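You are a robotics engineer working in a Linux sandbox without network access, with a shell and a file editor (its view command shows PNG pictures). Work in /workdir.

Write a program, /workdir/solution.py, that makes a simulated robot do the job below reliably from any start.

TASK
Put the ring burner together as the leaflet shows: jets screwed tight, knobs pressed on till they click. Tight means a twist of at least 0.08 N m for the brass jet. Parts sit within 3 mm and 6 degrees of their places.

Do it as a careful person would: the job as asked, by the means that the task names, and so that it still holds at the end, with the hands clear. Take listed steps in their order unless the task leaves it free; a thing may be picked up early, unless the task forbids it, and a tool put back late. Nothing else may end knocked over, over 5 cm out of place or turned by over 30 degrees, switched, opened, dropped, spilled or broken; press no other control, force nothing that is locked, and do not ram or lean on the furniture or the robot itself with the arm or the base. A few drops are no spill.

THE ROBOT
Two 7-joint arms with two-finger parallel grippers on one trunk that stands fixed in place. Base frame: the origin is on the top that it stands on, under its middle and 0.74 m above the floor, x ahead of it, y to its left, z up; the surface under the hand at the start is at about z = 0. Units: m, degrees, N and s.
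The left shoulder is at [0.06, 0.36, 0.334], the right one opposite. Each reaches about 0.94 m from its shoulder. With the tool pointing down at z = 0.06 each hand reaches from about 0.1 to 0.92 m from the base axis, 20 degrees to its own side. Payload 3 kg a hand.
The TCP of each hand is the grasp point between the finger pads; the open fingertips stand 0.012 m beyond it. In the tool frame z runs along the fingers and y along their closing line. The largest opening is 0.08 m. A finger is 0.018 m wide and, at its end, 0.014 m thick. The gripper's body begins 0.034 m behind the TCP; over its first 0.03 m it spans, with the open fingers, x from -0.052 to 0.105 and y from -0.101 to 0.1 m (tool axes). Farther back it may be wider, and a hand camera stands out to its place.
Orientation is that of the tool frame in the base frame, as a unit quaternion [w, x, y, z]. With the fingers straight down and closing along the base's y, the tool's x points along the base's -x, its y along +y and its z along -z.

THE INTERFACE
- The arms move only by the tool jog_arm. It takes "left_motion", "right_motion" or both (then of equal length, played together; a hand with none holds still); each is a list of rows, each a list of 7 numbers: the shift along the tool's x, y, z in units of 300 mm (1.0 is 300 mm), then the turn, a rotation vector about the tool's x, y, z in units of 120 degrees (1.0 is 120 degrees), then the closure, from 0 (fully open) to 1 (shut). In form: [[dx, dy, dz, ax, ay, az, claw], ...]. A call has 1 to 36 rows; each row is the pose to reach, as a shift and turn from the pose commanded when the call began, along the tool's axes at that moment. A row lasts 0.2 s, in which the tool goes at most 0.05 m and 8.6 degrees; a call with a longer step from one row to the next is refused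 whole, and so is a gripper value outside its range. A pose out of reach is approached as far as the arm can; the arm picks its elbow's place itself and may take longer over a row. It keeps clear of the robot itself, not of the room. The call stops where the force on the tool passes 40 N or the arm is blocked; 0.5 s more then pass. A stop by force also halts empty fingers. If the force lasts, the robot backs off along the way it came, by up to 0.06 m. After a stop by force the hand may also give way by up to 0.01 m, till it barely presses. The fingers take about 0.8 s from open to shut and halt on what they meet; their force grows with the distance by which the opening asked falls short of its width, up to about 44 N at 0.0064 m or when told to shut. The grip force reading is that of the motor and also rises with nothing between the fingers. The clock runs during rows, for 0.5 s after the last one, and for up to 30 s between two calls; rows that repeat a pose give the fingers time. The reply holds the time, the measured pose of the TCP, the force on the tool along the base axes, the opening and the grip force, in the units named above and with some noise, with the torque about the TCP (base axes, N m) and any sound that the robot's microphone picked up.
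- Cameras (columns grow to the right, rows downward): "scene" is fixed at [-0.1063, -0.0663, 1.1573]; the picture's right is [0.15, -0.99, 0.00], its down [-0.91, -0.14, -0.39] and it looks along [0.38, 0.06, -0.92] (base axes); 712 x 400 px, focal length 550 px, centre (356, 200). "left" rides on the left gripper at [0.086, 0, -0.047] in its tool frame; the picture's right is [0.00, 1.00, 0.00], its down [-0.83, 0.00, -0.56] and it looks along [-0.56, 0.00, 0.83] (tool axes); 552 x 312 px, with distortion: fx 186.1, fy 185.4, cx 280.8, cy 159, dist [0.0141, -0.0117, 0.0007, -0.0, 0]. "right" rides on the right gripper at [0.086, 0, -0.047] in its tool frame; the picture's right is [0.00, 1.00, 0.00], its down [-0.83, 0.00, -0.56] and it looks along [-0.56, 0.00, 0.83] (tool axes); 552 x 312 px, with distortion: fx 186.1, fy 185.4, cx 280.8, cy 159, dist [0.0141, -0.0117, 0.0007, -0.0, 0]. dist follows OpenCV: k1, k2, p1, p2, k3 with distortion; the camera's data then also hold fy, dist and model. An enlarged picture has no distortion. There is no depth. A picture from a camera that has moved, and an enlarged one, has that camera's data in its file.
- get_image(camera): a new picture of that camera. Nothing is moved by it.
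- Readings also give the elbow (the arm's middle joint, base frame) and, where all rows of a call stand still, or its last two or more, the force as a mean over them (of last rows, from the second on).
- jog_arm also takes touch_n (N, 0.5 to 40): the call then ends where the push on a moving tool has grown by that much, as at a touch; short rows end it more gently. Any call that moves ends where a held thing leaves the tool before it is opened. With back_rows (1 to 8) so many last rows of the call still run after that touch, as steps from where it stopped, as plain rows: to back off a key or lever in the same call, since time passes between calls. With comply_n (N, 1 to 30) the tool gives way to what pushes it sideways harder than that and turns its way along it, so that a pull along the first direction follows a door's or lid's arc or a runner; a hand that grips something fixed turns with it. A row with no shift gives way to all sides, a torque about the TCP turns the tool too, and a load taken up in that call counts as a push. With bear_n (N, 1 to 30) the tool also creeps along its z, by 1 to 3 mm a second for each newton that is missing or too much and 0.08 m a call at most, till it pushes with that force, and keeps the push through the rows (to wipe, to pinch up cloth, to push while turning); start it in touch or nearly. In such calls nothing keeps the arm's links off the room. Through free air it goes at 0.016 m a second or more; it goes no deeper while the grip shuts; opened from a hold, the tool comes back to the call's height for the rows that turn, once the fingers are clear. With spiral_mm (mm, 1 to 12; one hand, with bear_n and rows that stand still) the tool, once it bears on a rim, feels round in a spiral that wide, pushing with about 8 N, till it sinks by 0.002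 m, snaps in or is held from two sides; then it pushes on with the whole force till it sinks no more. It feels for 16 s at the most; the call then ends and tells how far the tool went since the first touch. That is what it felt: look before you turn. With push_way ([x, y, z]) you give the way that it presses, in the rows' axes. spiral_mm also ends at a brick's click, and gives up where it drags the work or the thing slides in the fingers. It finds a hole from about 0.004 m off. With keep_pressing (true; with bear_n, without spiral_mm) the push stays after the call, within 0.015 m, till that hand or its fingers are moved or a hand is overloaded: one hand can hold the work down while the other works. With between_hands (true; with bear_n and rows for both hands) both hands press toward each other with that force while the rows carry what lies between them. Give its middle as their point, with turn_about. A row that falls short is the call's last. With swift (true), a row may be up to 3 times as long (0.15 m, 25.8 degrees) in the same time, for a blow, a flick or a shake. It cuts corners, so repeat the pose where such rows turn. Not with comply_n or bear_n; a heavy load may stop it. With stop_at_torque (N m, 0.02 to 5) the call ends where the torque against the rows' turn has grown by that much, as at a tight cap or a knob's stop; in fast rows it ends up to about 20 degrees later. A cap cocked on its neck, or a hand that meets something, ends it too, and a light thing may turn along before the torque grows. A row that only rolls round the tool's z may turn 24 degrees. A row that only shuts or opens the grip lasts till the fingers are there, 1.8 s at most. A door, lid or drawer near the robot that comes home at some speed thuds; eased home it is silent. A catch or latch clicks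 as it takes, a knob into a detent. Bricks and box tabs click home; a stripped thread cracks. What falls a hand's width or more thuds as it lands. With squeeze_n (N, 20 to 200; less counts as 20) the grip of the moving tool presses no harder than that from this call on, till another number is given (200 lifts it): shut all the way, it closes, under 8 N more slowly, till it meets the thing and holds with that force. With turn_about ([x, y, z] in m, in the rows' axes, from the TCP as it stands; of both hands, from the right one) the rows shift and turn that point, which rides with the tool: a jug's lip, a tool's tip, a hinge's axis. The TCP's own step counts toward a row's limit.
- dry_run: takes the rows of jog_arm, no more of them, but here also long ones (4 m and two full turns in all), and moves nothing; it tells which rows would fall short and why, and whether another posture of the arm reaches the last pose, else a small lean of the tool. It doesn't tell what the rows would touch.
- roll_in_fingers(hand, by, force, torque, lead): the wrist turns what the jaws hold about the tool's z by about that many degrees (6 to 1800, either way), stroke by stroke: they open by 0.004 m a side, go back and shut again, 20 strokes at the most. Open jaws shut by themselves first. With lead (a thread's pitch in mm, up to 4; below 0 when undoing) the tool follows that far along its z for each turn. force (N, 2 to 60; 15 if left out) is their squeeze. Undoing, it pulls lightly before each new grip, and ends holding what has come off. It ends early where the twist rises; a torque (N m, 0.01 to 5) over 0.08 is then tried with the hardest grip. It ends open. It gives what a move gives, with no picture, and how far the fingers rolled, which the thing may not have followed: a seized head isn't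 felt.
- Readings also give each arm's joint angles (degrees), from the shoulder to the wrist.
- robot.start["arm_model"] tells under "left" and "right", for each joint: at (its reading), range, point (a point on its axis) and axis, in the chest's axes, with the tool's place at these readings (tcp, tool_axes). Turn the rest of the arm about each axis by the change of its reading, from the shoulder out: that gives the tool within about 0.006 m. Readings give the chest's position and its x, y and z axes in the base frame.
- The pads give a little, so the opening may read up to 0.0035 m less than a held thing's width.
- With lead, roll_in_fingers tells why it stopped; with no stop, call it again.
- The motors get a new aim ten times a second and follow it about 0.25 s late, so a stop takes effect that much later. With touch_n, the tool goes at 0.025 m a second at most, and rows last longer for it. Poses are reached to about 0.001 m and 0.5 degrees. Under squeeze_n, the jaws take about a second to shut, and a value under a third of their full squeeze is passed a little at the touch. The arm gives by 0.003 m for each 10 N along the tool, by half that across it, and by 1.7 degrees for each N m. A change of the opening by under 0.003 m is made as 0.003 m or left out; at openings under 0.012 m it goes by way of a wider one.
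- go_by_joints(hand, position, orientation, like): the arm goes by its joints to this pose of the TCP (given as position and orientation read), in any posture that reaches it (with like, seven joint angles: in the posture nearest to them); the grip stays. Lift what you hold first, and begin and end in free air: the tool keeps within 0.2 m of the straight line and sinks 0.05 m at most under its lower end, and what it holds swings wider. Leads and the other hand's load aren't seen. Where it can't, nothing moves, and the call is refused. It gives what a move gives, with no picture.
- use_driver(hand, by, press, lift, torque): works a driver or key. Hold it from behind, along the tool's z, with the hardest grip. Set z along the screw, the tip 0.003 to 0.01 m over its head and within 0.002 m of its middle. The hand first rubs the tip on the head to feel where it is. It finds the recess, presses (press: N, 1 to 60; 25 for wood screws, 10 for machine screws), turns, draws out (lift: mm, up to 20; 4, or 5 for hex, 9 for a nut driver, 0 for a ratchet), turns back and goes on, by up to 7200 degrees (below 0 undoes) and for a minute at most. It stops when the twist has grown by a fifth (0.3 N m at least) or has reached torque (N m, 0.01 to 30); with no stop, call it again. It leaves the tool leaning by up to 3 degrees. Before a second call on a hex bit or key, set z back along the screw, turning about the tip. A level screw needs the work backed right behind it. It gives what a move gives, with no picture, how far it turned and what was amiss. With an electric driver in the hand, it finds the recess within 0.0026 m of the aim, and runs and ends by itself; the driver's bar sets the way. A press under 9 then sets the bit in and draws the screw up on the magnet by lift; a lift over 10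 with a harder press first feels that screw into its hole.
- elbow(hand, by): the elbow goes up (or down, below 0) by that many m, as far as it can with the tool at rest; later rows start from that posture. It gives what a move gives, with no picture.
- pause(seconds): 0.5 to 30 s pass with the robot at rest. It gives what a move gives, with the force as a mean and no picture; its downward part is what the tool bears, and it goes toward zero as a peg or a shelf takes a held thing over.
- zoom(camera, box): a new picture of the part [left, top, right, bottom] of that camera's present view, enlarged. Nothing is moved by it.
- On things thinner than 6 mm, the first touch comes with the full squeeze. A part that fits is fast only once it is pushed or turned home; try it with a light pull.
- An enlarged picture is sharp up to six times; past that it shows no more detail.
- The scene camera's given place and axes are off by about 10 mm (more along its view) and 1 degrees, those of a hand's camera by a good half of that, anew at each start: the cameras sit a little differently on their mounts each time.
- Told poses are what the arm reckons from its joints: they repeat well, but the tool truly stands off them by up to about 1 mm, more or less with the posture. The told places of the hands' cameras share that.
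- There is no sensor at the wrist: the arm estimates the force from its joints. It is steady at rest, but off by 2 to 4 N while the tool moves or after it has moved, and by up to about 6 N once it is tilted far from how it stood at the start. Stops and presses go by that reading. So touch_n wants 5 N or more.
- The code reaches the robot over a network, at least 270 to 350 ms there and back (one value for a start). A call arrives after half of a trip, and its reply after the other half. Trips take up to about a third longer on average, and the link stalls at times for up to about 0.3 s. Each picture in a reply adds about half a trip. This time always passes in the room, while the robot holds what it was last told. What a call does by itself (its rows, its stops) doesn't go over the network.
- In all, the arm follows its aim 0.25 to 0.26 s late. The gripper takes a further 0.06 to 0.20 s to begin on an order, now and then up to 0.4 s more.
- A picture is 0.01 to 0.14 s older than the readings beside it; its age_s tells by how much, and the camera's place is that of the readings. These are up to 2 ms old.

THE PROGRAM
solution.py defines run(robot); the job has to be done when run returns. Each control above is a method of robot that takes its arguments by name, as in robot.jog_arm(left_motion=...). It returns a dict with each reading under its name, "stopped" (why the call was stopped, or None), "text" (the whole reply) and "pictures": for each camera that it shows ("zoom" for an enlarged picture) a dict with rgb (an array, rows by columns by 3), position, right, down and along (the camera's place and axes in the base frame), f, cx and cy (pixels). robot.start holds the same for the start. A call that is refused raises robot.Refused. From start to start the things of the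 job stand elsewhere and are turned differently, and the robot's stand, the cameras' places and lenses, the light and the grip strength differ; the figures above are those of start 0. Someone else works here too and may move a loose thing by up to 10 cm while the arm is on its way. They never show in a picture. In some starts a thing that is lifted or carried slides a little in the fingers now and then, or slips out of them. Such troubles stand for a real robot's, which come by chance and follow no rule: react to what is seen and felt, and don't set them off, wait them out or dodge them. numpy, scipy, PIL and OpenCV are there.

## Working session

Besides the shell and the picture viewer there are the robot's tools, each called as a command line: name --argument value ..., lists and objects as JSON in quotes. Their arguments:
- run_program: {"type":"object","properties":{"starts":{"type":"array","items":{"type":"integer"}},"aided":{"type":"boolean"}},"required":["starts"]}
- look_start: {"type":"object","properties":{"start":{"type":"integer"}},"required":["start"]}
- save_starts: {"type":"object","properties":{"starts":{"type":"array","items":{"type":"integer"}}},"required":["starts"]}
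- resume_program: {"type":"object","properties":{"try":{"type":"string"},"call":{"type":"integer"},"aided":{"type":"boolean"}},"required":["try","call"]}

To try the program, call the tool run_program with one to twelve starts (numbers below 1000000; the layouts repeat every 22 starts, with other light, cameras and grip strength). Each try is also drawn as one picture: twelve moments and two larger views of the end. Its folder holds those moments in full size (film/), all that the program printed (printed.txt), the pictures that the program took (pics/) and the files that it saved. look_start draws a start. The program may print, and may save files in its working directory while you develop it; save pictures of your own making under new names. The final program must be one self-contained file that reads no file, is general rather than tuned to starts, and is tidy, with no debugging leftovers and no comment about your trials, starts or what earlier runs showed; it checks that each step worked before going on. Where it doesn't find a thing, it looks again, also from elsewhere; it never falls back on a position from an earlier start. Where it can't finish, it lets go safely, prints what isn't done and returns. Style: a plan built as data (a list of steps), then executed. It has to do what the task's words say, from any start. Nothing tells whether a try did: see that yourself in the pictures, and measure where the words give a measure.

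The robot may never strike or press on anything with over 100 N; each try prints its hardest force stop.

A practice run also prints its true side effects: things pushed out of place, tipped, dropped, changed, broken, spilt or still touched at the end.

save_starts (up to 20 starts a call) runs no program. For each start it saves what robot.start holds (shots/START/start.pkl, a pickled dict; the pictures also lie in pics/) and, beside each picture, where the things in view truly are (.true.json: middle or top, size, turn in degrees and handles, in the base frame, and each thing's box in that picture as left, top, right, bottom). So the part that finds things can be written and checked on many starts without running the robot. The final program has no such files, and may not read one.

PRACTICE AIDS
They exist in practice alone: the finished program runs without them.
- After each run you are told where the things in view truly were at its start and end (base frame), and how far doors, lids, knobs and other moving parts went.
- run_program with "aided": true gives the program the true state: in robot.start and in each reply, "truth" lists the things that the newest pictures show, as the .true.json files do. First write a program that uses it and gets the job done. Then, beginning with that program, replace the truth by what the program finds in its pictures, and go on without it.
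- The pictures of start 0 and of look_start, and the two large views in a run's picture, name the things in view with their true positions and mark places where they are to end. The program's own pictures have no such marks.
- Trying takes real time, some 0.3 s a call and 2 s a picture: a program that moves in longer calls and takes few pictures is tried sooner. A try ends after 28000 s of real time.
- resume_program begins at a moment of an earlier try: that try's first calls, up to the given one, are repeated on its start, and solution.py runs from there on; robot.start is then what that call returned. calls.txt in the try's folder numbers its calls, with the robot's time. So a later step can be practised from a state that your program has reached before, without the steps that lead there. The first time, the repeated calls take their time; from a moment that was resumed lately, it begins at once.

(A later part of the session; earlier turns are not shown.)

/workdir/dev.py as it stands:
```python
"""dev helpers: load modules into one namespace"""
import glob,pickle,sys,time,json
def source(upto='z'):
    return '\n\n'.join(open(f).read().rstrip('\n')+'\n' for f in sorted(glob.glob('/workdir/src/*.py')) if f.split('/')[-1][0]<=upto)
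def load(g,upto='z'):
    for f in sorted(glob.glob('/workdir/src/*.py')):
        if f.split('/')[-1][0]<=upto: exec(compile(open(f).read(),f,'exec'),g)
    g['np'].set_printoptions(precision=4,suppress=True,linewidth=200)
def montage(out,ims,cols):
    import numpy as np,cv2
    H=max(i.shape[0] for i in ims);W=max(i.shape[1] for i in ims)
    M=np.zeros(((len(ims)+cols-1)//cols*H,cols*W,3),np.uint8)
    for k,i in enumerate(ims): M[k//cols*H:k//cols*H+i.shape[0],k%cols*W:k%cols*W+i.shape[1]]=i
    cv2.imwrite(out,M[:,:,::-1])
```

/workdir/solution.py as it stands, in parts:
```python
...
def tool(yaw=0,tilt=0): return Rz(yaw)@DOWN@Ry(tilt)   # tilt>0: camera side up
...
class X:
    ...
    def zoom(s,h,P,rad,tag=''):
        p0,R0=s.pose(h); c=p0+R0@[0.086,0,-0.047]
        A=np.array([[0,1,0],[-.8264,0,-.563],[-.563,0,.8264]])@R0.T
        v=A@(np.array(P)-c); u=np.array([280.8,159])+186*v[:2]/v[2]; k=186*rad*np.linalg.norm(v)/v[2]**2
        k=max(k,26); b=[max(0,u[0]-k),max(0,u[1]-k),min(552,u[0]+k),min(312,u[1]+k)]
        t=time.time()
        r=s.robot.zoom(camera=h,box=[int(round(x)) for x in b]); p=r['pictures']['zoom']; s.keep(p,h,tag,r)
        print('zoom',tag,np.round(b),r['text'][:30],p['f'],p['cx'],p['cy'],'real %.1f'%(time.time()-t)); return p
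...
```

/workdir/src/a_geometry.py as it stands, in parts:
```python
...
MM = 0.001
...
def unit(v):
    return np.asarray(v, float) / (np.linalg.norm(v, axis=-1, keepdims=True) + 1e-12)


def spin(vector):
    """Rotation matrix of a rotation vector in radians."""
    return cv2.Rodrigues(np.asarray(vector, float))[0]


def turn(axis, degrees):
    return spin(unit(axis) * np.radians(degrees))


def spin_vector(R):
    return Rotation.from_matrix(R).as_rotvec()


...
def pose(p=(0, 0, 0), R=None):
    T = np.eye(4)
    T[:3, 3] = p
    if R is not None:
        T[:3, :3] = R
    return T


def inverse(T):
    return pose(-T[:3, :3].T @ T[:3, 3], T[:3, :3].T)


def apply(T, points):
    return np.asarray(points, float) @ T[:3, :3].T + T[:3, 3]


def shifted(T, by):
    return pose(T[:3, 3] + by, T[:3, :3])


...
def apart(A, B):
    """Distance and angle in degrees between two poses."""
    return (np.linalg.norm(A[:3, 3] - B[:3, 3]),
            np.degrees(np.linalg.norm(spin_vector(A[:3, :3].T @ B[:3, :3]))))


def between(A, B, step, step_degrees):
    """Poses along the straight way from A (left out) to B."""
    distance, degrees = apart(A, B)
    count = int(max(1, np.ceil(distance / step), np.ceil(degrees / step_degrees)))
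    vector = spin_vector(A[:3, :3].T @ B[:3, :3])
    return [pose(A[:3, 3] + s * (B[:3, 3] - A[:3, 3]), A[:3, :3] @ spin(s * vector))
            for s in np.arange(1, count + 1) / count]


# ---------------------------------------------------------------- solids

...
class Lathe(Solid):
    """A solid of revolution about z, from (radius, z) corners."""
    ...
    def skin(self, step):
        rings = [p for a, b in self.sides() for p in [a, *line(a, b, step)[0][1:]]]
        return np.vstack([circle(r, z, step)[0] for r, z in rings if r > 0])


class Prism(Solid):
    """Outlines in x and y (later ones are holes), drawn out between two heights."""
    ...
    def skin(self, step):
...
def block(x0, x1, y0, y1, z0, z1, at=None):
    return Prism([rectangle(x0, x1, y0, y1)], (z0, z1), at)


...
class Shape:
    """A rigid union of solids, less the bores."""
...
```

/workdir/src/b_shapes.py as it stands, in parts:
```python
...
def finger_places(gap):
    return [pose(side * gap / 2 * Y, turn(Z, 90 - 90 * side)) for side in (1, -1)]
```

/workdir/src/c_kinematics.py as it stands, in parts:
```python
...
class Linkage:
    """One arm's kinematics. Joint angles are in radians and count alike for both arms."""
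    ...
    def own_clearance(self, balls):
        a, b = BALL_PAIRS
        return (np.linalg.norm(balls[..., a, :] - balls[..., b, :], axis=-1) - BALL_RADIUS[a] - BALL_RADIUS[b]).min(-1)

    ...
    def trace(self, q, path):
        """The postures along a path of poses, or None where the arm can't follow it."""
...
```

View /workdir/tmp/a.png

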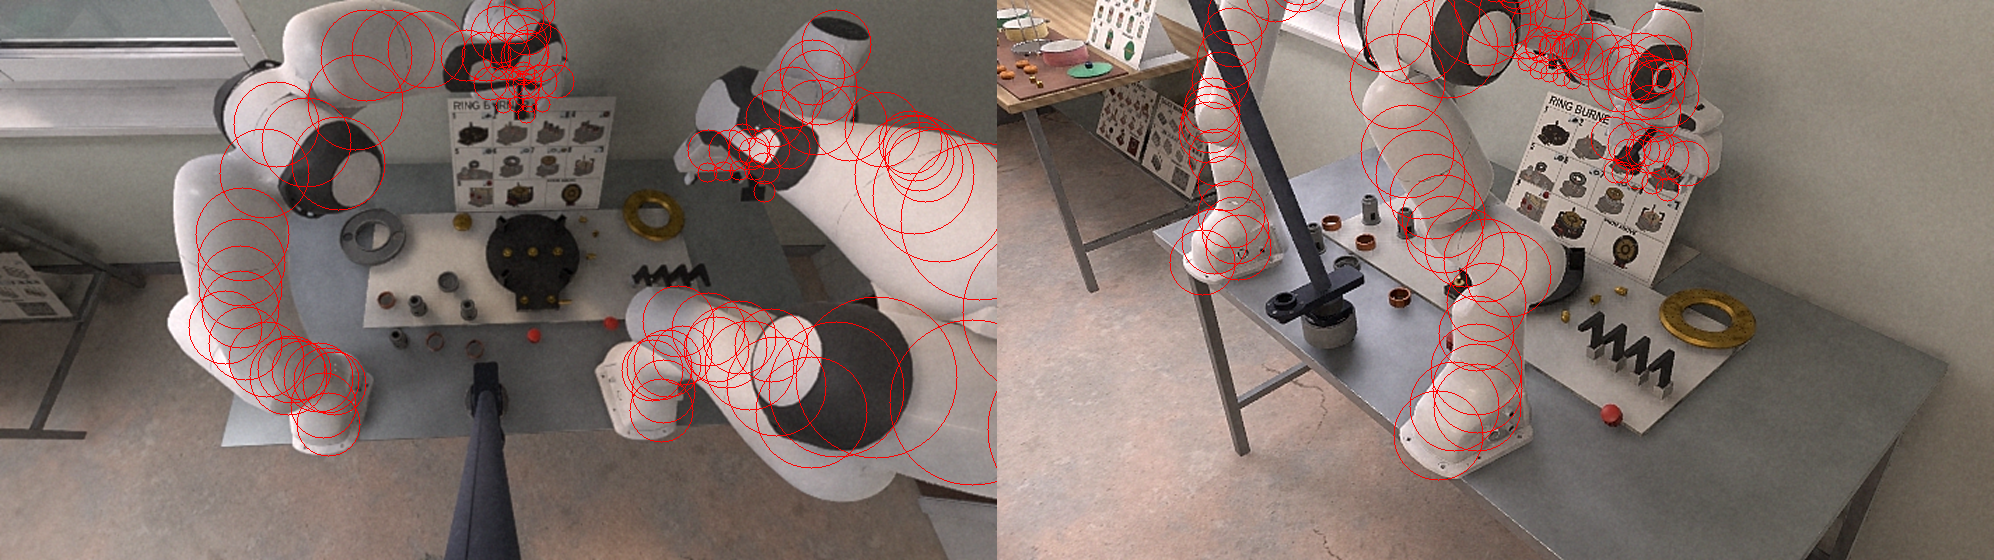

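```bash
cd /workdir && cat > tmp/t2.py <<'E'
import sys; sys.path.insert(0,'/workdir')
import dev,pickle,time; dev.load(globals(),'c')
def ray(s,u,k=1.4):
    p=pickle.load(open(f'shots/{s}/start.pkl','rb'))['pictures']['scene']; R=np.c_[p['right'],p['down'],p['along']]
    return np.array(p['position']),unit(R@np.r_[(np.array(u)/k-[p['cx'],p['cy']])/p['f'],1])
def tri(*rs):
    A=[np.eye(3)-np.outer(d,d) for c,d in rs]; return np.linalg.lstsq(np.vstack(A),np.concatenate([M@c for M,(c,d) in zip(A,rs)]),rcond=None)[0]
def gnd(r,z=0): return r[0]+r[1]*(z-r[0][2])/r[1][2]
print('TL',tri(ray(1,(447,97)),ray(13,(555,91))),'BR',tri(ray(1,(606,209)),ray(13,(662,287))),gnd(ray(1,(606,209))),'BL',gnd(ray(1,(454,211))))
print('table',[gnd(ray(1,u)) for u in[(221,445),(620,160)]],[gnd(ray(13,u)) for u in[(951,362),(156,230)]])
print('clamp',tri(ray(1,(486,365)),ray(13,(356,272))),'pole',tri(ray(1,(486,400)),ray(13,(325,292))))
print('board',[gnd(ray(1,u),0.01) for u in[(363,327)]],[gnd(ray(13,u),0.01) for u in[(645,433),(760,338)]])
for s in range(22):
    d=pickle.load(open(f'shots/{s}/start.pkl','rb')); print(s,d['left_position'],d['right_position'],np.round(d['left_joint angles']),np.round(d['right_joint angles']))
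ims=[pickle.load(open(f'shots/{s}/start.pkl','rb'))['pictures'][h]['rgb'] for s in (0,1,2,3,13,19) for h in('left','right')]
dev.montage('tmp/a.png',ims,3)
E
python tmp/t2.py
```

```text
TL [0.7425 0.089  0.2605] BR [ 0.5615 -0.356   0.0111] [ 0.544  -0.3467  0.    ] BL [0.5545 0.103  0.    ]
table [array([-0.0549,  0.6088,  0.    ]), array([ 0.7318, -0.4231,  0.    ])] [array([ 0.7671, -0.862 ,  0.    ]), array([-0.0042,  0.644 ,  0.    ])]
clamp [0.0864 0.0098 0.1188] pole [0.017  0.0119 0.1088]
board [array([0.2025, 0.3246, 0.01  ])] [array([ 0.2251, -0.5672,  0.01  ]), array([ 0.5797, -0.5812,  0.01  ])]
0 [0.5438, 0.195, 0.3341] [0.535, -0.2629, 0.3065] [ 13.  -6.   6. 126.   1.  61.  18.] [  5.  -9.   6. 133.   1.  56.  11.]
1 [0.6226, -0.0862, 0.2903] [0.3718, -0.4636, 0.3329] [35. 33.  5. 77. -3. 70. 40.] [-18. -40.  -0. 156.  -0.  65. -18.]
2 [0.4842, -0.0257, 0.289] [0.3232, -0.4377, 0.3583] [ 38.   7.   5. 116.  -1.  57.  43.] [ -6. -54.  -8. 159.  -7.  75. -10.]
3 [0.4848, -0.0148, 0.3676] [0.4695, -0.3952, 0.3291] [ 36.   2.   5. 111.  -0.  67.  42.] [ -5. -24.  -0. 144.  -0.  60.  -5.]
4 [0.6284, -0.043, 0.2671] [0.3455, -0.4472, 0.2744] [32. 30.  4. 86. -2. 64. 36.] [  6. -47. -24. 166. -20.  60.  -1.]
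5 [0.5474, -0.0051, 0.3162] [0.3569, -0.4764, 0.3553] [ 32.  11.   6. 106.  -1.  62.  38.] [-21. -44.  -0. 154.  -0.  69. -21.]
6 [0.5918, 0.0712, 0.3359] [0.538, -0.3773, 0.2792] [ 23.  10.   6. 106.  -1.  65.  29.] [ -2.  -8.   0. 136.   0.  52.  -2.]
7 [0.6804, 0.0352, 0.2806] [0.4564, -0.5178, 0.2911] [25. 30.  3. 84. -2. 66. 29.] [-23. -18.   1. 144.   0.  54. -22.]
8 [0.5519, -0.0944, 0.2811] [0.4334, -0.5136, 0.3374] [38. 24.  5. 94. -2. 63. 44.] [-22. -26.  -0. 144.  -0.  62. -22.]
9 [0.5585, 0.1804, 0.2815] [0.4686, -0.2944, 0.3636] [ 14.   0.   5. 126.  -0.  54.  20.] [  4. -25.   4. 139.   2.  65.   7.]
10 [0.6095, -0.0745, 0.2659] [0.3113, -0.4441, 0.3549] [36. 30.  3. 85. -1. 64. 39.] [ -7. -57. -10. 160.  -8.  76. -10.]
11 [0.6199, -0.0179, 0.3663] [0.4043, -0.4747, 0.3655] [30. 22.  5. 83. -2. 75. 35.] [-18. -35.  -1. 147.  -0.  68. -18.]
12 [0.61, 0.0106, 0.3032] [0.405, -0.4569, 0.2996] [28. 20.  5. 97. -2. 64. 34.] [-17. -32.   2. 155.   1.  57. -16.]
13 [0.6172, -0.0378, 0.3636] [0.4361, -0.3877, 0.3088] [31. 24.  5. 81. -2. 75. 37.] [ -5. -29.   1. 151.   0.  58.  -5.]
14 [0.5633, -0.0408, 0.3301] [0.3875, -0.4206, 0.2911] [35. 17.  4. 96. -1. 67. 39.] [-12. -37.   1. 159.   1.  57. -11.]
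15 [0.6291, -0.0689, 0.284] [0.3868, -0.4841, 0.2641] [34. 32.  4. 80. -2. 68. 38.] [-25. -31.   5. 159.   3.  51. -23.]
16 [0.5413, -0.0119, 0.2821] [0.468, -0.4941, 0.27] [ 34.  13.   4. 109.  -1.  58.  38.] [-19. -16.   1. 146.   0.  50. -18.]
17 [0.5739, 0.0954, 0.3288] [0.535, -0.364, 0.3599] [ 24.   5.   4. 112.  -0.  62.  28.] [ -1. -14.   0. 130.   0.  64.  -1.]
18 [0.549, -0.1099, 0.3018] [0.3827, -0.4136, 0.3465] [42. 24.  2. 89. -1. 66. 45.] [ -9. -41.  -1. 154.  -1.  67.  -9.]
19 [0.5588, 0.3522, 0.2873] [0.6945, -0.3602, 0.2875] [  2.  -5.  -2. 132.  -0.  54.   1.] [  1.  17.  -1. 102.   0.  60.  -0.]
20 [0.5284, 0.187, 0.308] [0.4931, -0.2865, 0.3335] [ 15.  -7.   5. 130.   1.  57.  20.] [  5. -19.   5. 139.   2.  60.   8.]
21 [0.5495, 0.0899, 0.2724] [0.5267, -0.3548, 0.266] [ 24.   6.   5. 121.  -1.  54.  29.] [ -0.  -9.   1. 139.   0.  50.   0.]
```

View /workdir/tmp/a.png

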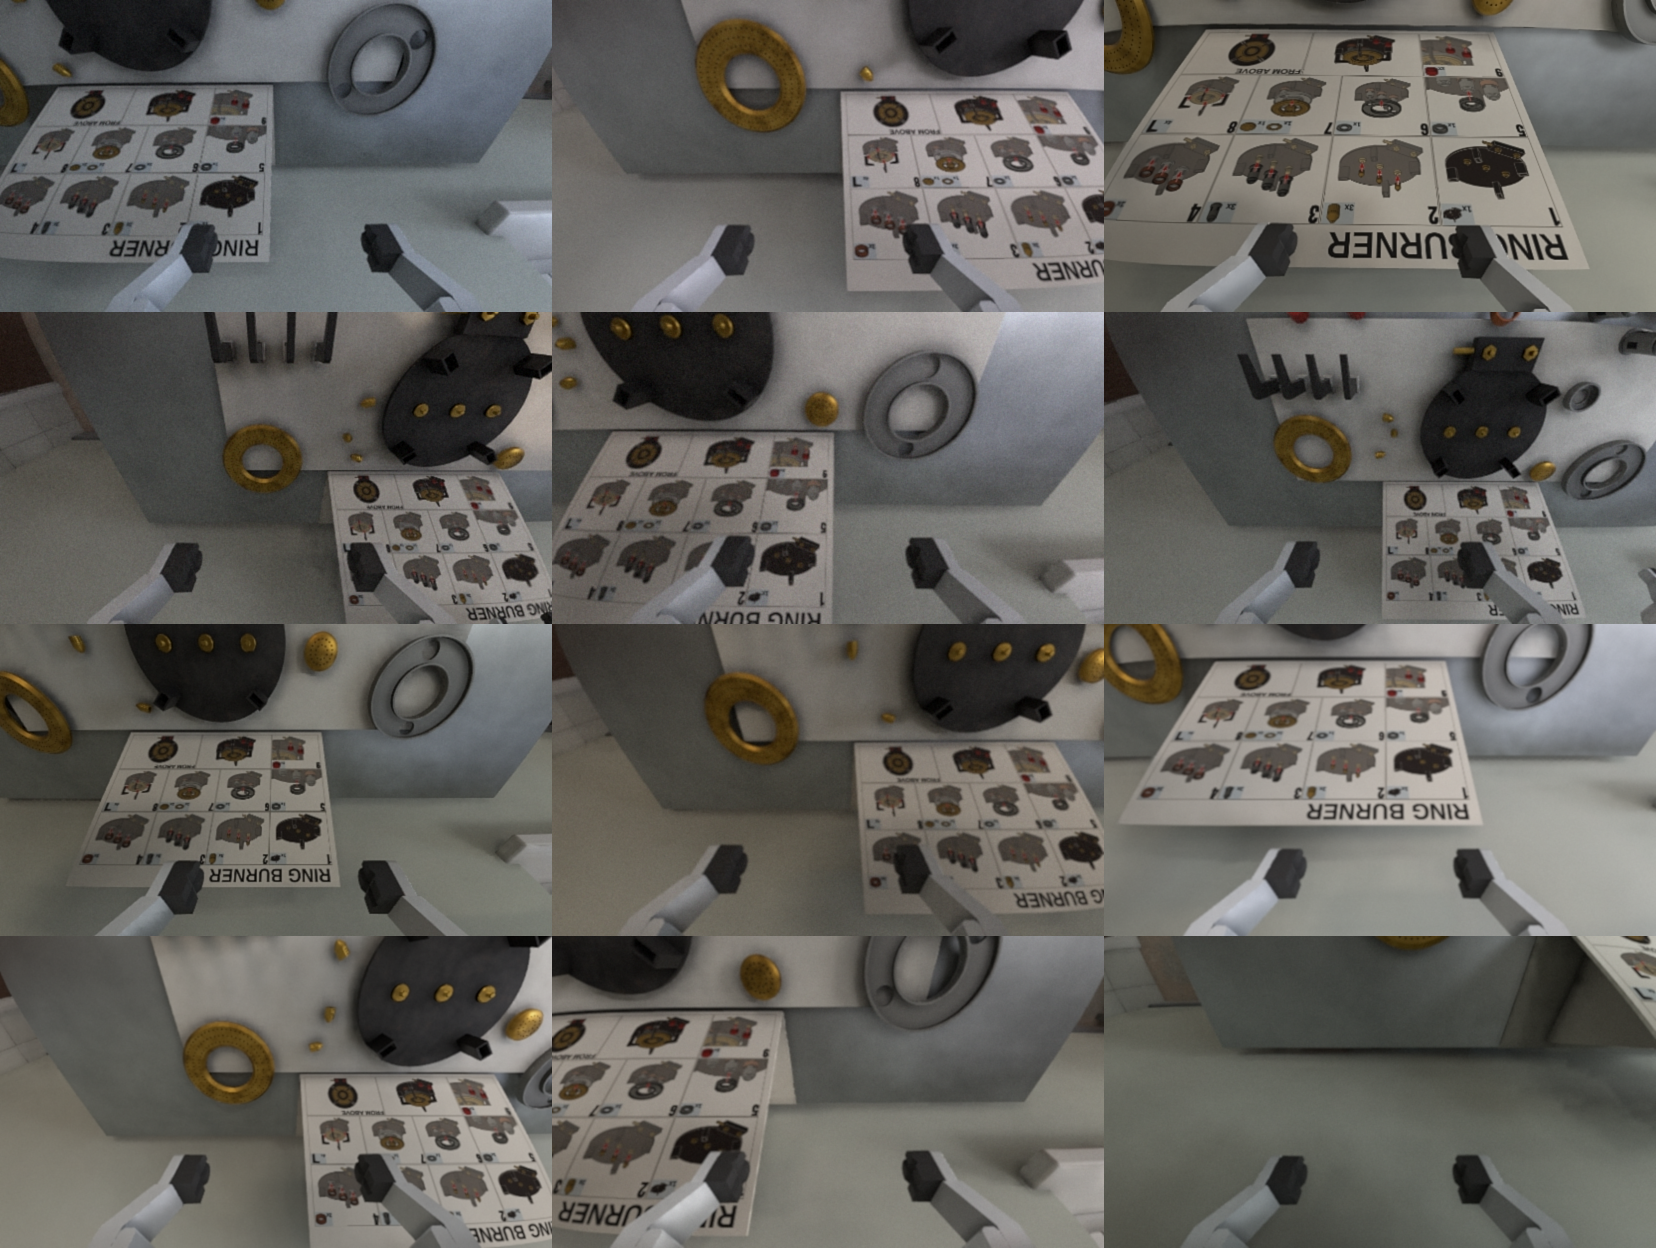

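```bash
cd /workdir && df -h . | tail -1; du -sh runs
cat > src/e_arm.py <<'E'
# ---------------------------------------------------------------- one arm

FULL_GAP = 80 * MM
PICTURE_SIZE, PICTURE_CENTRE, PICTURE_FOCUS = np.array([552, 312]), np.array([280.8, 159]), 186


class Setback(Exception):
    """A step did not come out as planned."""


class Arm:
    def __init__(self, robot, name):
        self.robot, self.name = robot, name
        self.links = Linkage(robot.start["arm_model"][name], robot.start["chest position"])
        self.mount = np.eye(4)
        self.held = self.held_at = None
        self.read(robot.start)
        self.closure = float(np.clip(1 - self.gap / FULL_GAP, 0, 1))

    def read(self, reply):
        w, *xyz = reply[f"{self.name}_orientation"]
        self.T = pose(reply[f"{self.name}_position"], Rotation.from_quat([*xyz, w]).as_matrix())
        self.q = np.radians(reply[f"{self.name}_joint angles"]) * self.links.signs
        self.gap = reply[f"{self.name}_finger_gap"]
        self.force = np.array(reply[f"{self.name}_contact_force"])
        return reply

    def call(self, control, **arguments):
        try:
            return self.read(getattr(self.robot, control)(**arguments))
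        except self.robot.Refused as refusal:
            raise Setback(f"{control} was refused: {refusal}") from None

    def motion(self, path):
        steps = [inverse(self.T) @ T for T in path]
        return {f"{self.name}_motion": [
            [*map(float, step[:3, 3] / 0.3), *map(float, np.degrees(spin_vector(step[:3, :3])) / 120), self.closure]
            for step in steps]}

    def jog(self, path, **options):
        return self.call("jog_arm", **self.motion(path), **options)

    def can_follow(self, path):
        return "fall short" not in self.robot.dry_run(**self.motion(path))["text"]

    def glide(self, goal, step=30 * MM, step_degrees=6.0):
        """Moves along the straight way to the goal, easing in and out."""
        distance, degrees = apart(self.T, goal)
        count = int(np.ceil(1.5 * max(distance / step, degrees / step_degrees, 0.1)))
        path = blend(self.T, goal, (1 - np.cos(np.pi * np.arange(1, count + 1) / count)) / 2)
        for first in range(0, count, 36):
            self.arrived(self.jog(path[first:first + 36]), path[first:first + 36][-1])

    def swing(self, q):
        """Moves by the joints into the posture q."""
        T = self.links.tool(q)
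        *xyz, w = map(float, Rotation.from_matrix(T[:3, :3]).as_quat())
        self.arrived(self.call("go_by_joints", hand=self.name, position=T[:3, 3].tolist(), orientation=[w, *xyz],
                               like=np.degrees(q * self.links.signs).tolist()), T)

    def arrived(self, reply, goal):
        distance, degrees = apart(self.T, goal)
        if reply["stopped"] or distance > 6 * MM or degrees > 3:
            raise Setback(f"the {self.name} arm did not arrive: {reply['stopped'] or 'out of reach'}")

    def set_gap(self, gap, **options):
        self.closure = float(np.clip(1 - gap / FULL_GAP, 0, 1))
        return self.call("jog_arm", **{f"{self.name}_motion": [[0, 0, 0, 0, 0, 0, self.closure]]}, **options)

    def pixels(self, points, T=None):
        """Where the points lie in the hand camera's whole picture with the tool at T."""
        seen = apply(inverse((self.T if T is None else T) @ CAMERA @ self.mount), points)
        return PICTURE_CENTRE + PICTURE_FOCUS * seen[..., :2] / np.maximum(seen[..., 2:], 10 * MM)

    def look(self, points, border=0.0):
        """An enlarged picture that takes in the points and a border around them."""
        around = np.reshape(points, (-1, 1, 3)) + border * np.vstack([np.eye(3), -np.eye(3)])
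        pixels = np.clip(self.pixels(around.reshape(-1, 3)), 0, PICTURE_SIZE)
        half = PICTURE_SIZE / 2 * max(1 / 6, *np.ptp(pixels, axis=0) / PICTURE_SIZE)
        middle = np.clip((pixels.min(0) + pixels.max(0)) / 2, half, PICTURE_SIZE - half)
        box = [int(round(edge)) for edge in (*middle - half, *middle + half)]
        return View(self.robot.zoom(camera=self.name, box=box)["pictures"]["zoom"], self)
E
python - <<'E'
s=open('/workdir/src/a_geometry.py').read()
a=s.index('def between');b=s.index('# ---------------------------------------------------------------- solids')
s=s[:a]+'''def blend(A, B, shares):
    """Poses at these shares of the straight way from A to B."""
    vector = spin_vector(A[:3, :3].T @ B[:3, :3])
    return [pose(A[:3, 3] + s * (B[:3, 3] - A[:3, 3]), A[:3, :3] @ spin(s * vector)) for s in shares]


def between(A, B, step=20 * MM, step_degrees=8):
    """Evenly spaced poses from A (left out) to B."""
    distance, degrees = apart(A, B)
    count = int(max(1, np.ceil(distance / step), np.ceil(degrees / step_degrees)))
    return blend(A, B, np.arange(1, count + 1) / count)


def apply_all(poses, points):
    return np.einsum('nij,pj->npi', poses[:, :3, :3], points) + poses[:, None, :3, 3]


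def pointing_down(yaw, tilt=0):
    """A tool orientation; at yaw 0 the camera is on the robot's side, and a positive tilt lifts it."""
    return turn(Z, yaw) @ turn(Y, 180 + tilt)


'''+s[b:]
open('/workdir/src/a_geometry.py','w').write(s)
E
cat > dev.py <<'E'
"""dev helpers: load modules into one namespace; python dev.py [extra files] builds solution.py"""
import glob,pickle,sys,time,json
def source(upto='z'):
    return '\n\n'.join(open(f).read().rstrip('\n')+'\n' for f in sorted(glob.glob('/workdir/src/*.py')) if f.split('/')[-1][0]<=upto)
def load(g,upto='z'):
    for f in sorted(glob.glob('/workdir/src/*.py')):
        if f.split('/')[-1][0]<=upto: exec(compile(open(f).read(),f,'exec'),g)
    g['np'].set_printoptions(precision=4,suppress=True,linewidth=200)
def montage(out,ims,cols):
    import numpy as np,cv2
    H=max(i.shape[0] for i in ims);W=max(i.shape[1] for i in ims)
    M=np.zeros(((len(ims)+cols-1)//cols*H,cols*W,3),np.uint8)
    for k,i in enumerate(ims): M[k//cols*H:k//cols*H+i.shape[0],k%cols*W:k%cols*W+i.shape[1]]=i
    cv2.imwrite(out,M[:,:,::-1])
if __name__=='__main__':
    s=source()+''.join('\n\n'+open(f).read() for f in sys.argv[1:])
    compile(s,'solution.py','exec'); open('/workdir/solution.py','w').write(s); print(len(s.splitlines()),'lines')
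E
```

```text
/dev/vda        252G  1.6G   80G   2% /
115M	runs
```

```bash
cd /workdir && cat > src/d_vision.py <<'E'
class View:
    def __init__(self, picture, arm):
        self.picture = picture
E
cat > src/f_room.py <<'E'
# ---------------------------------------------------------------- keeping clear

FAR = 40 * MM
TRAVEL_HEIGHT = 0.17
WALL = Shape([block(800, 900, -1500, 1500, 0, 1500)], step=100)
LEAFLET = Shape([Prism([[(0, 0), (200, 270), (240, 270), (240, 0)]], (-240, 240), ON_EDGE)], step=30)
POLE = Shape([block(-100, 92, -28, 28, 60, 128), Lathe([(0, 0), (48, 0), (48, 110), (28, 110), (28, 950), (0, 950)])],
             step=30)
FOOT = Shape([Prism([[(74, -40), (74, 40), (25, 97), (-20, 97), (-155, 75), (-155, -75), (-20, -97), (25, -97)]],
                    (0, 18)), Lathe([(0, 0), (70, 0), (58, 100), (56, 200), (0, 200)])], step=20)


def clearance(points, bodies, radii=0.0):
    """The least distance, up to FAR, from each set of points or balls to the placed shapes."""
    gaps = np.full(points.shape[:-1], FAR)
    radii = np.broadcast_to(radii, gaps.shape)
    low, high = points.reshape(-1, 3).min(0), points.reshape(-1, 3).max(0)
    for shape, T in bodies:
        middle = apply(T, shape.middle)
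        if np.linalg.norm(middle - np.clip(middle, low, high)) < shape.radius + radii.max() + FAR:
            near = np.linalg.norm(points - middle, axis=-1) < shape.radius + radii + FAR
            gaps[near] = np.minimum(gaps[near], shape.distance(apply(inverse(T), points[near])) - radii[near])
    return gaps.min(-1)


def hand_points(gap):
    return np.vstack([PALM.skin(10 * MM)] + [apply(T, FINGER.skin(5 * MM)) for T in finger_places(gap)])


class Room:
    """The two arms among everything that they must not hit."""

    def __init__(self, robot):
        self.arms = [Arm(robot, "left"), Arm(robot, "right")]
        self.fixtures = [(WALL, np.eye(4)), (POLE, np.eye(4))]
        self.fixtures += [(FOOT, pose(arm.links.shoulder * (1, 1, 0))) for arm in self.arms]
        self.leaflet = [(LEAFLET, pose((0.52, y, 0))) for y in (-0.4, 0, 0.4)]
        self.things = []

    def other(self, arm):
        return self.arms[arm is self.arms[0]]

    def bodies(self, *left_out):
        return self.fixtures + self.leaflet + [
            (thing.shape, thing.T) for thing in self.things if thing.T is not None and thing not in left_out]

    @staticmethod
    def parked(arm):
        return np.radians([75 * arm.links.side, -15, 0, 130, 0, 65, 0])

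    def arm_clearance(self, arm, q, beside=None):
        """How far the links keep from the room, from each other and from the other arm in the posture beside."""
        balls = arm.links.balls(q)
        moving = BALL_LINK >= 1
        links = moving & ~HAND_BALLS
        other = self.other(arm)
        others = other.links.balls(self.parked(other) if beside is None else beside)
        across = np.linalg.norm(balls[:, moving, None] - others, axis=-1) - BALL_RADIUS[moving, None] - BALL_RADIUS
        return np.min([arm.links.own_clearance(balls), across.min((1, 2)) - 10 * MM,
                       clearance(balls[:, links], self.bodies(), BALL_RADIUS[links]),
                       (balls[:, links, 2] - BALL_RADIUS[links]).min(1) - 20 * MM], axis=0)

    def postures(self, arm, targets):
        """The easiest posture for each target and its cost, which is infinite where there is none."""
        q, reached = arm.links.postures(targets)
        costs = np.full(reached.shape, np.inf)
        if reached.any():
            room, play = self.arm_clearance(arm, q[reached]), arm.links.play(q[reached])
            twist = np.abs(q[reached][:, [2, 4]]).sum(1) + 0.2 * np.abs(q[reached][:, 6])
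            straight = np.maximum(0.6 - q[reached][:, 3], 0)
            costs[reached] = np.where((room > 8 * MM) & (play > 4), twist + 8 * straight + 3 * (1 - room / FAR)
                                      + 3 * np.maximum(1 - play / 20, 0), np.inf)
        best = costs.argmin(1)
        return q[np.arange(len(q)), best], costs.min(1)

    def load_points(self, arm):
        points = hand_points(arm.gap)
        return np.vstack([points, apply(arm.held_at, arm.held.shape.skin())]) if arm.held else points

    def raised(self, arm, q, points):
        """The posture at travelling height that a straight move from q leads to, or None."""
        T = arm.links.tool(q)
        rise = TRAVEL_HEIGHT - apply(T, points)[:, 2].min()
        if rise < 5 * MM:
            return q
        outward = unit((T[:3, 3] - arm.links.shoulder) * (1, 1, 0))
        for lean in (0, 0.3, -0.3, 0.7):
            postures = arm.links.trace(q, between(T, shifted(T, rise * (Z + lean * outward)), 30 * MM))
            if postures is None or arm.links.play(postures[1:]).min() < 2:
                continue
            room = self.arm_clearance(arm, postures)
            hand = clearance(apply_all(arm.links.tool(postures), points), self.bodies(arm.held))
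            if room.min() > min(room[0], 8 * MM) - 3 * MM and hand.min() > min(hand[0], 8 * MM) - 3 * MM:
                return postures[-1]
        return None

    def swing_is_clear(self, arm, start, end, points):
        q = np.linspace(start, end, int(np.degrees(np.abs(end - start).max()) / 4) + 3)
        poses = arm.links.tool(q)
        hand = apply_all(poses, points[::3])
        room = np.minimum(self.arm_clearance(arm, q, self.other(arm).q), clearance(hand, self.bodies(arm.held)))
        return (room.min() >= min(room[0], room[-1], 20 * MM) - 2 * MM and hand[..., 2].min() > TRAVEL_HEIGHT - 0.03
                and poses[:, 2, 3].min() > poses[[0, -1], 2, 3].min() - 0.045)

    def swings(self, arm, start, end, points):
        """Postures to swing through from start to end."""
        middle = (start + end) / 2
        ready = np.radians([0, -10, 0, 120, 0, 65, 0])
        detours = [[], [middle - np.radians([0, 15, 0, 0, 0, 0, 0])], [middle - np.radians([0, 25, 0, 25, 0, 0, 0])],
                   [ready + middle * (1, 0, 0, 0, 0, 0, 1)],
                   [ready + q * (1, 0, 0, 0, 0, 0, 1) for q in (start, end)]]
        for detour in detours:
            stops = [start, *detour, end]
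            if all(self.swing_is_clear(arm, a, b, points) for a, b in zip(stops, stops[1:])):
                return stops[1:]
        raise Setback(f"the {arm.name} arm finds no clear way")

    def rise(self, arm):
        q = self.raised(arm, arm.q, self.load_points(arm))
        if q is None:
            raise Setback(f"the {arm.name} arm has no room to rise")
        if q is not arm.q:
            arm.glide(arm.links.tool(q))

    def travel(self, arm, q):
        """Takes the arm over everything to the posture q."""
        other = self.other(arm)
        if np.abs(other.q - self.parked(other)).max() > 0.2:
            self.rise(other)
            for stop in self.swings(other, other.q, self.parked(other), self.load_points(other)):
                other.swing(stop)
        points = self.load_points(arm)
        above = self.raised(arm, q, points)
        if above is None:
            raise Setback(f"the {arm.name} arm has no room to come down")
        self.rise(arm)
        for stop in self.swings(arm, arm.q, above, points):
            arm.swing(stop)
        if above is not q:
            arm.glide(arm.links.tool(q))

    def station(self, arm, eye, points):
        """Brings the hand camera to the eye point, turned so that it sees the points past the fingers."""
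        turns = [pointing_down(yaw, tilt) for yaw in range(0, 360, 15) for tilt in (-35, -25, -15, 0, 15, 30)]
        poses = np.array([pose(eye - R @ CAMERA[:3, 3], R) for R in turns])
        spread = np.array([np.abs((arm.pixels(points, T) - (280, 120)) / (260, 120)).max() for T in poses])
        poses, spread = poses[np.argsort(spread)[:48]], np.sort(spread)[:48]
        q, costs = self.postures(arm, poses)
        costs += 6 * spread
        costs[clearance(apply_all(poses, self.load_points(arm)), self.bodies(arm.held)) < 20 * MM] = np.inf
        if not np.isfinite(costs.min()):
            raise Setback(f"the {arm.name} camera can't get there")
        self.travel(arm, q[costs.argmin()])
E
cat > exp6.py <<'E'
import pickle, time
LOG=[]
def keep(v,arm,tag):
    p=dict(v.picture); p['rgb']=cv2.imencode('.png',p['rgb'])[1]; p.update(tag=tag,hand=arm.name,T=arm.T,q=arm.q,gap=arm.gap,oq=ROOM.other(arm).q); LOG.append(p)
def run(robot):
    global ROOM
    t0=time.time(); ROOM=room=Room(robot)
    truth={}
    z=robot.zoom
    def zoom(**k):
        r=z(**k)
        for t in r.get('truth') or []:
            if isinstance(t,dict): truth[(t['name'],tuple(t['centre']))]=t
        return r
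    robot.zoom=zoom
    for t in robot.start['truth']: truth[(t['name'],tuple(t['centre']))]=t
    fy=[t for t in truth.values() if t['name']=='burner frame'][0]['centre'][1]
    F=pose((0.38,fy,0.01))
    for arm,ys in zip(room.arms,[(0.48,0.24,0.0),(-0.64,-0.42,-0.2)]):
        for y in ys:
            try: room.station(arm,np.array([0.31,y,0.38]),np.array([(x,y+d,0) for x in(0.09,0.6) for d in(-0.2,0.2)]))
            except Setback as e: print('SETBACK',y,e); continue
            print(arm.name,y,np.round(np.degrees(arm.q)),arm.T[:3,3],np.round(arm.T[:3,2],2),round(time.time()-t0,1))
            for x in(0.21,0.47):
                for d in(-0.1,0.1):
                    keep(arm.look([(x+a,y+d+b,0.01) for a in(-0.14,0.14) for b in(-0.12,0.12)]),arm,'survey')
        room.leaflet=[(LEAFLET,pose((0.52,fy,0)))]
        pts=apply(F,np.array([(0,-85,30),(0,85,30),(-155,-45,40),(-155,45,40),(15,0,30)])*MM)
        for e in [(-170,0,190),(-60,-130,190),(-60,130,190),(60,0,210),(-60,0,230)]:
            try: room.station(arm,apply(F,np.array(e)*MM),pts)
            except Setback as ex: print('SETBACK',e,ex); continue
            print(arm.name,e,np.round(np.degrees(arm.q)),arm.T[:3,3],np.round(arm.T[:3,2],2),round(time.time()-t0,1))
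            keep(arm.look(pts),arm,'calib')
        keep(arm.look(apply(arm.T,[(0,-.05,0),(0,.05,0)]),0.02),arm,'fingers')
    pickle.dump(dict(log=LOG,truth=list(truth.values()),start={k:v for k,v in robot.start.items() if k!='pictures'}),open('log.pkl','wb'))
    print('real',time.time()-t0,t0)
E
python dev.py exp6.py; cat > fake.py <<'E'
"""kinematic stand-in for the robot (dev only)"""
import pickle,numpy as np
class Fake:
    class Refused(Exception): pass
    def __init__(s,g,start):
        s.g=g; s.start=pickle.load(open(f'/workdir/shots/{start}/start.pkl','rb')); s.r=dict(s.start); s.calls=[]
        import json; s.start['truth']=json.load(open(f'/workdir/shots/{start}/pics/000_scene.true.json'))['things']
        s.L={h:g['Linkage'](s.start['arm_model'][h],s.start['chest position']) for h in('left','right')}
    def q(s,h): return np.radians(s.r[h+'_joint angles'])*s.L[h].signs
    def put(s,h,q):
        T=s.L[h].tool(q); x=s.g['Rotation'].from_matrix(T[:3,:3]).as_quat()
        s.r.update({h+'_position':T[:3,3],h+'_orientation':[x[3],*x[:3]],h+'_joint angles':np.degrees(q*s.L[h].signs)}); return dict(s.r)
    def go_by_joints(s,hand,position,orientation,like): s.calls.append('J'); return s.put(hand,np.radians(like)*s.L[hand].signs)
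    def jog_arm(s,**k):
        s.calls.append('G'); h='left' if 'left_motion' in k else 'right'; q=s.q(h); T=s.L[h].tool(q); g=s.g
        for r in np.array(k[h+'_motion'],float):
            n=s.L[h].trace(q,[T@g['pose'](r[:3]*.3,g['spin'](np.radians(r[3:6]*120)))])
            if n is None: break
            q=n[-1]; s.r[h+'_finger_gap']=(1-r[6])*0.08
        return s.put(h,q)
    def dry_run(s,**k): return {'text':'every row is in reach'}
    def zoom(s,camera,box): return {'pictures':{'zoom':s.start['pictures'][camera]}}
E
cat > tmp/t3.py <<'E'
import sys; sys.path.insert(0,'/workdir')
import fake,os
exec(open('solution.py').read()); os.chdir('tmp'); np.set_printoptions(precision=3,suppress=True,linewidth=200)
for s in sys.argv[1:]:
    r=fake.Fake(globals(),int(s)); run(r); print(''.join(r.calls))
E
python tmp/t3.py 2 19
```

```text
717 lines
left 0.48 [ 47. -28.  -0. 151. -20.  80. -35.] [0.31  0.531 0.296] [-0.   -0.5  -0.87] 0.1
left 0.24 [-47. -28.   0. 151.  20.  80.  35.] [0.31  0.189 0.296] [ 0.    0.5  -0.87] 0.2
left 0.0 [-64.   7.   0. 113.  13.  87.  22.] [ 0.31  -0.051  0.296] [ 0.    0.5  -0.87] 0.3
left (-170, 0, 190) [-68.  28.   0. 107.   0.  45. -68.] [ 0.296 -0.235  0.153] [ 0. -0. -1.] 0.4
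left (-60, -130, 190) [-39.  51. -44.  76.  37.  82. 183.] [ 0.32  -0.27   0.177] [ 0.    0.26 -0.97] 0.5
left (-60, 130, 190) [-61.  20.  -2. 122.  -6.  24.  18.] [ 0.345 -0.197  0.177] [ 0.07 -0.25 -0.97] 0.7
left (60, 0, 210) [-64.  38.  -0.  88.  -0.  55.  86.] [ 0.366 -0.278  0.173] [-0. -0. -1.] 0.8
left (-60, 0, 230) [-54.  43.  -3.  80. -23.  76. -47.] [ 0.371 -0.235  0.156] [-0.5  -0.   -0.87] 0.9
right -0.64 [-60.  -5.   0. 128.  15.  84.  25.] [ 0.31  -0.691  0.296] [ 0.    0.5  -0.87] 1.0
right -0.42 [-39. -37.  -1. 158.  23.  80.  42.] [ 0.31  -0.471  0.296] [ 0.    0.5  -0.87] 1.1
right -0.2 [ 52. -22.  -1. 146. -19.  81. -32.] [ 0.31  -0.149  0.296] [-0.   -0.5  -0.87] 1.2
right (-170, 0, 190) [ 58. -12.   1. 169. -20.  51. -15.] [ 0.21  -0.184  0.116] [-0.   -0.5  -0.87] 1.3
right (-60, -130, 190) [ -1.   2.  -0. 152.  -0.  56.  -0.] [ 0.371 -0.365  0.116] [-0.5  -0.   -0.87] 1.5
right (-60, 130, 190) [ 32.  12.   1. 138.  19.  58.  19.] [ 0.371 -0.105  0.116] [-0.5   0.   -0.87] 1.6
right (60, 0, 210) [ 32.  11.  -1. 135. -24.  59. -27.] [ 0.453 -0.186  0.136] [-0.13 -0.48 -0.87] 1.7
right (-60, 0, 230) [ 17.  -1.   0. 148.  10.  63.  11.] [ 0.371 -0.235  0.156] [-0.5   0.   -0.87] 1.8
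real 1.8584659099578857 1798491502.2010775
JJJJJGGJJGGJJGGJGGJGGJJJJJGGJGGJGGJGGJG
left 0.48 [ 47. -28.  -0. 151. -20.  80. -35.] [0.31  0.531 0.296] [-0.   -0.5  -0.87] 0.1
left 0.24 [-47. -28.   0. 151.  20.  80.  35.] [0.31  0.189 0.296] [ 0.    0.5  -0.87] 0.2
left 0.0 [-64.   7.   0. 113.  13.  87.  22.] [ 0.31  -0.051  0.296] [ 0.    0.5  -0.87] 0.3
left (-170, 0, 190) [-54.  -6.  -0. 157.   0.  29. -39.] [0.293 0.043 0.153] [ 0. -0. -1.] 0.5
left (-60, -130, 190) [-49.   7.   0. 140.   0.  33. -94.] [ 0.381 -0.004  0.153] [ 0.  0. -1.] 0.6
left (-60, 130, 190) [-35.  -6.   0. 158.  -0.  29.  10.] [0.381 0.134 0.153] [ 0. -0. -1.] 0.7
left (60, 0, 210) [-48.  -0.  -0. 146.  -0.  34. 102.] [0.366 0.022 0.173] [-0. -0. -1.] 0.8
left (-60, 0, 230) [-63.   8.   1. 136.  23.  61.  28.] [0.307 0.016 0.156] [ 0.13  0.48 -0.87] 1.0
right -0.64 [-60.  -5.   0. 128.  15.  84.  25.] [ 0.31  -0.691  0.296] [ 0.    0.5  -0.87] 1.1
right -0.42 [-39. -37.  -1. 158.  23.  80.  42.] [ 0.31  -0.471  0.296] [ 0.    0.5  -0.87] 1.2
right -0.2 [ 52. -22.  -1. 146. -19.  81. -32.] [ 0.31  -0.149  0.296] [-0.   -0.5  -0.87] 1.3
right (-170, 0, 190) [ 62.   9.  -0. 137.  -0.  34.  47.] [0.293 0.087 0.153] [ 0.  0. -1.] 1.5
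right (-60, -130, 190) [ 54.   0.   1. 150.  18.  17. -37.] [0.345 0.027 0.177] [ 0.07  0.25 -0.97] 1.6
right (-60, 130, 190) [  66.   13.    0.  132.    0.   36. -174.] [0.277 0.121 0.153] [-0. -0. -1.] 1.7
right (60, 0, 210) [ 57.  15.   0. 125.   0.  40. -93.] [0.366 0.108 0.173] [-0.  0. -1.] 1.9
right (-60, 0, 230) [ 68.  25.   0. 110. -18.  71. -27.] [0.307 0.114 0.156] [ 0.13 -0.48 -0.87] 2.0
real 2.0331838130950928 1798491504.0628037
JJJJJGGJGGJGGJGGJGGJJJJJGGJGGJGGJGGJG
```

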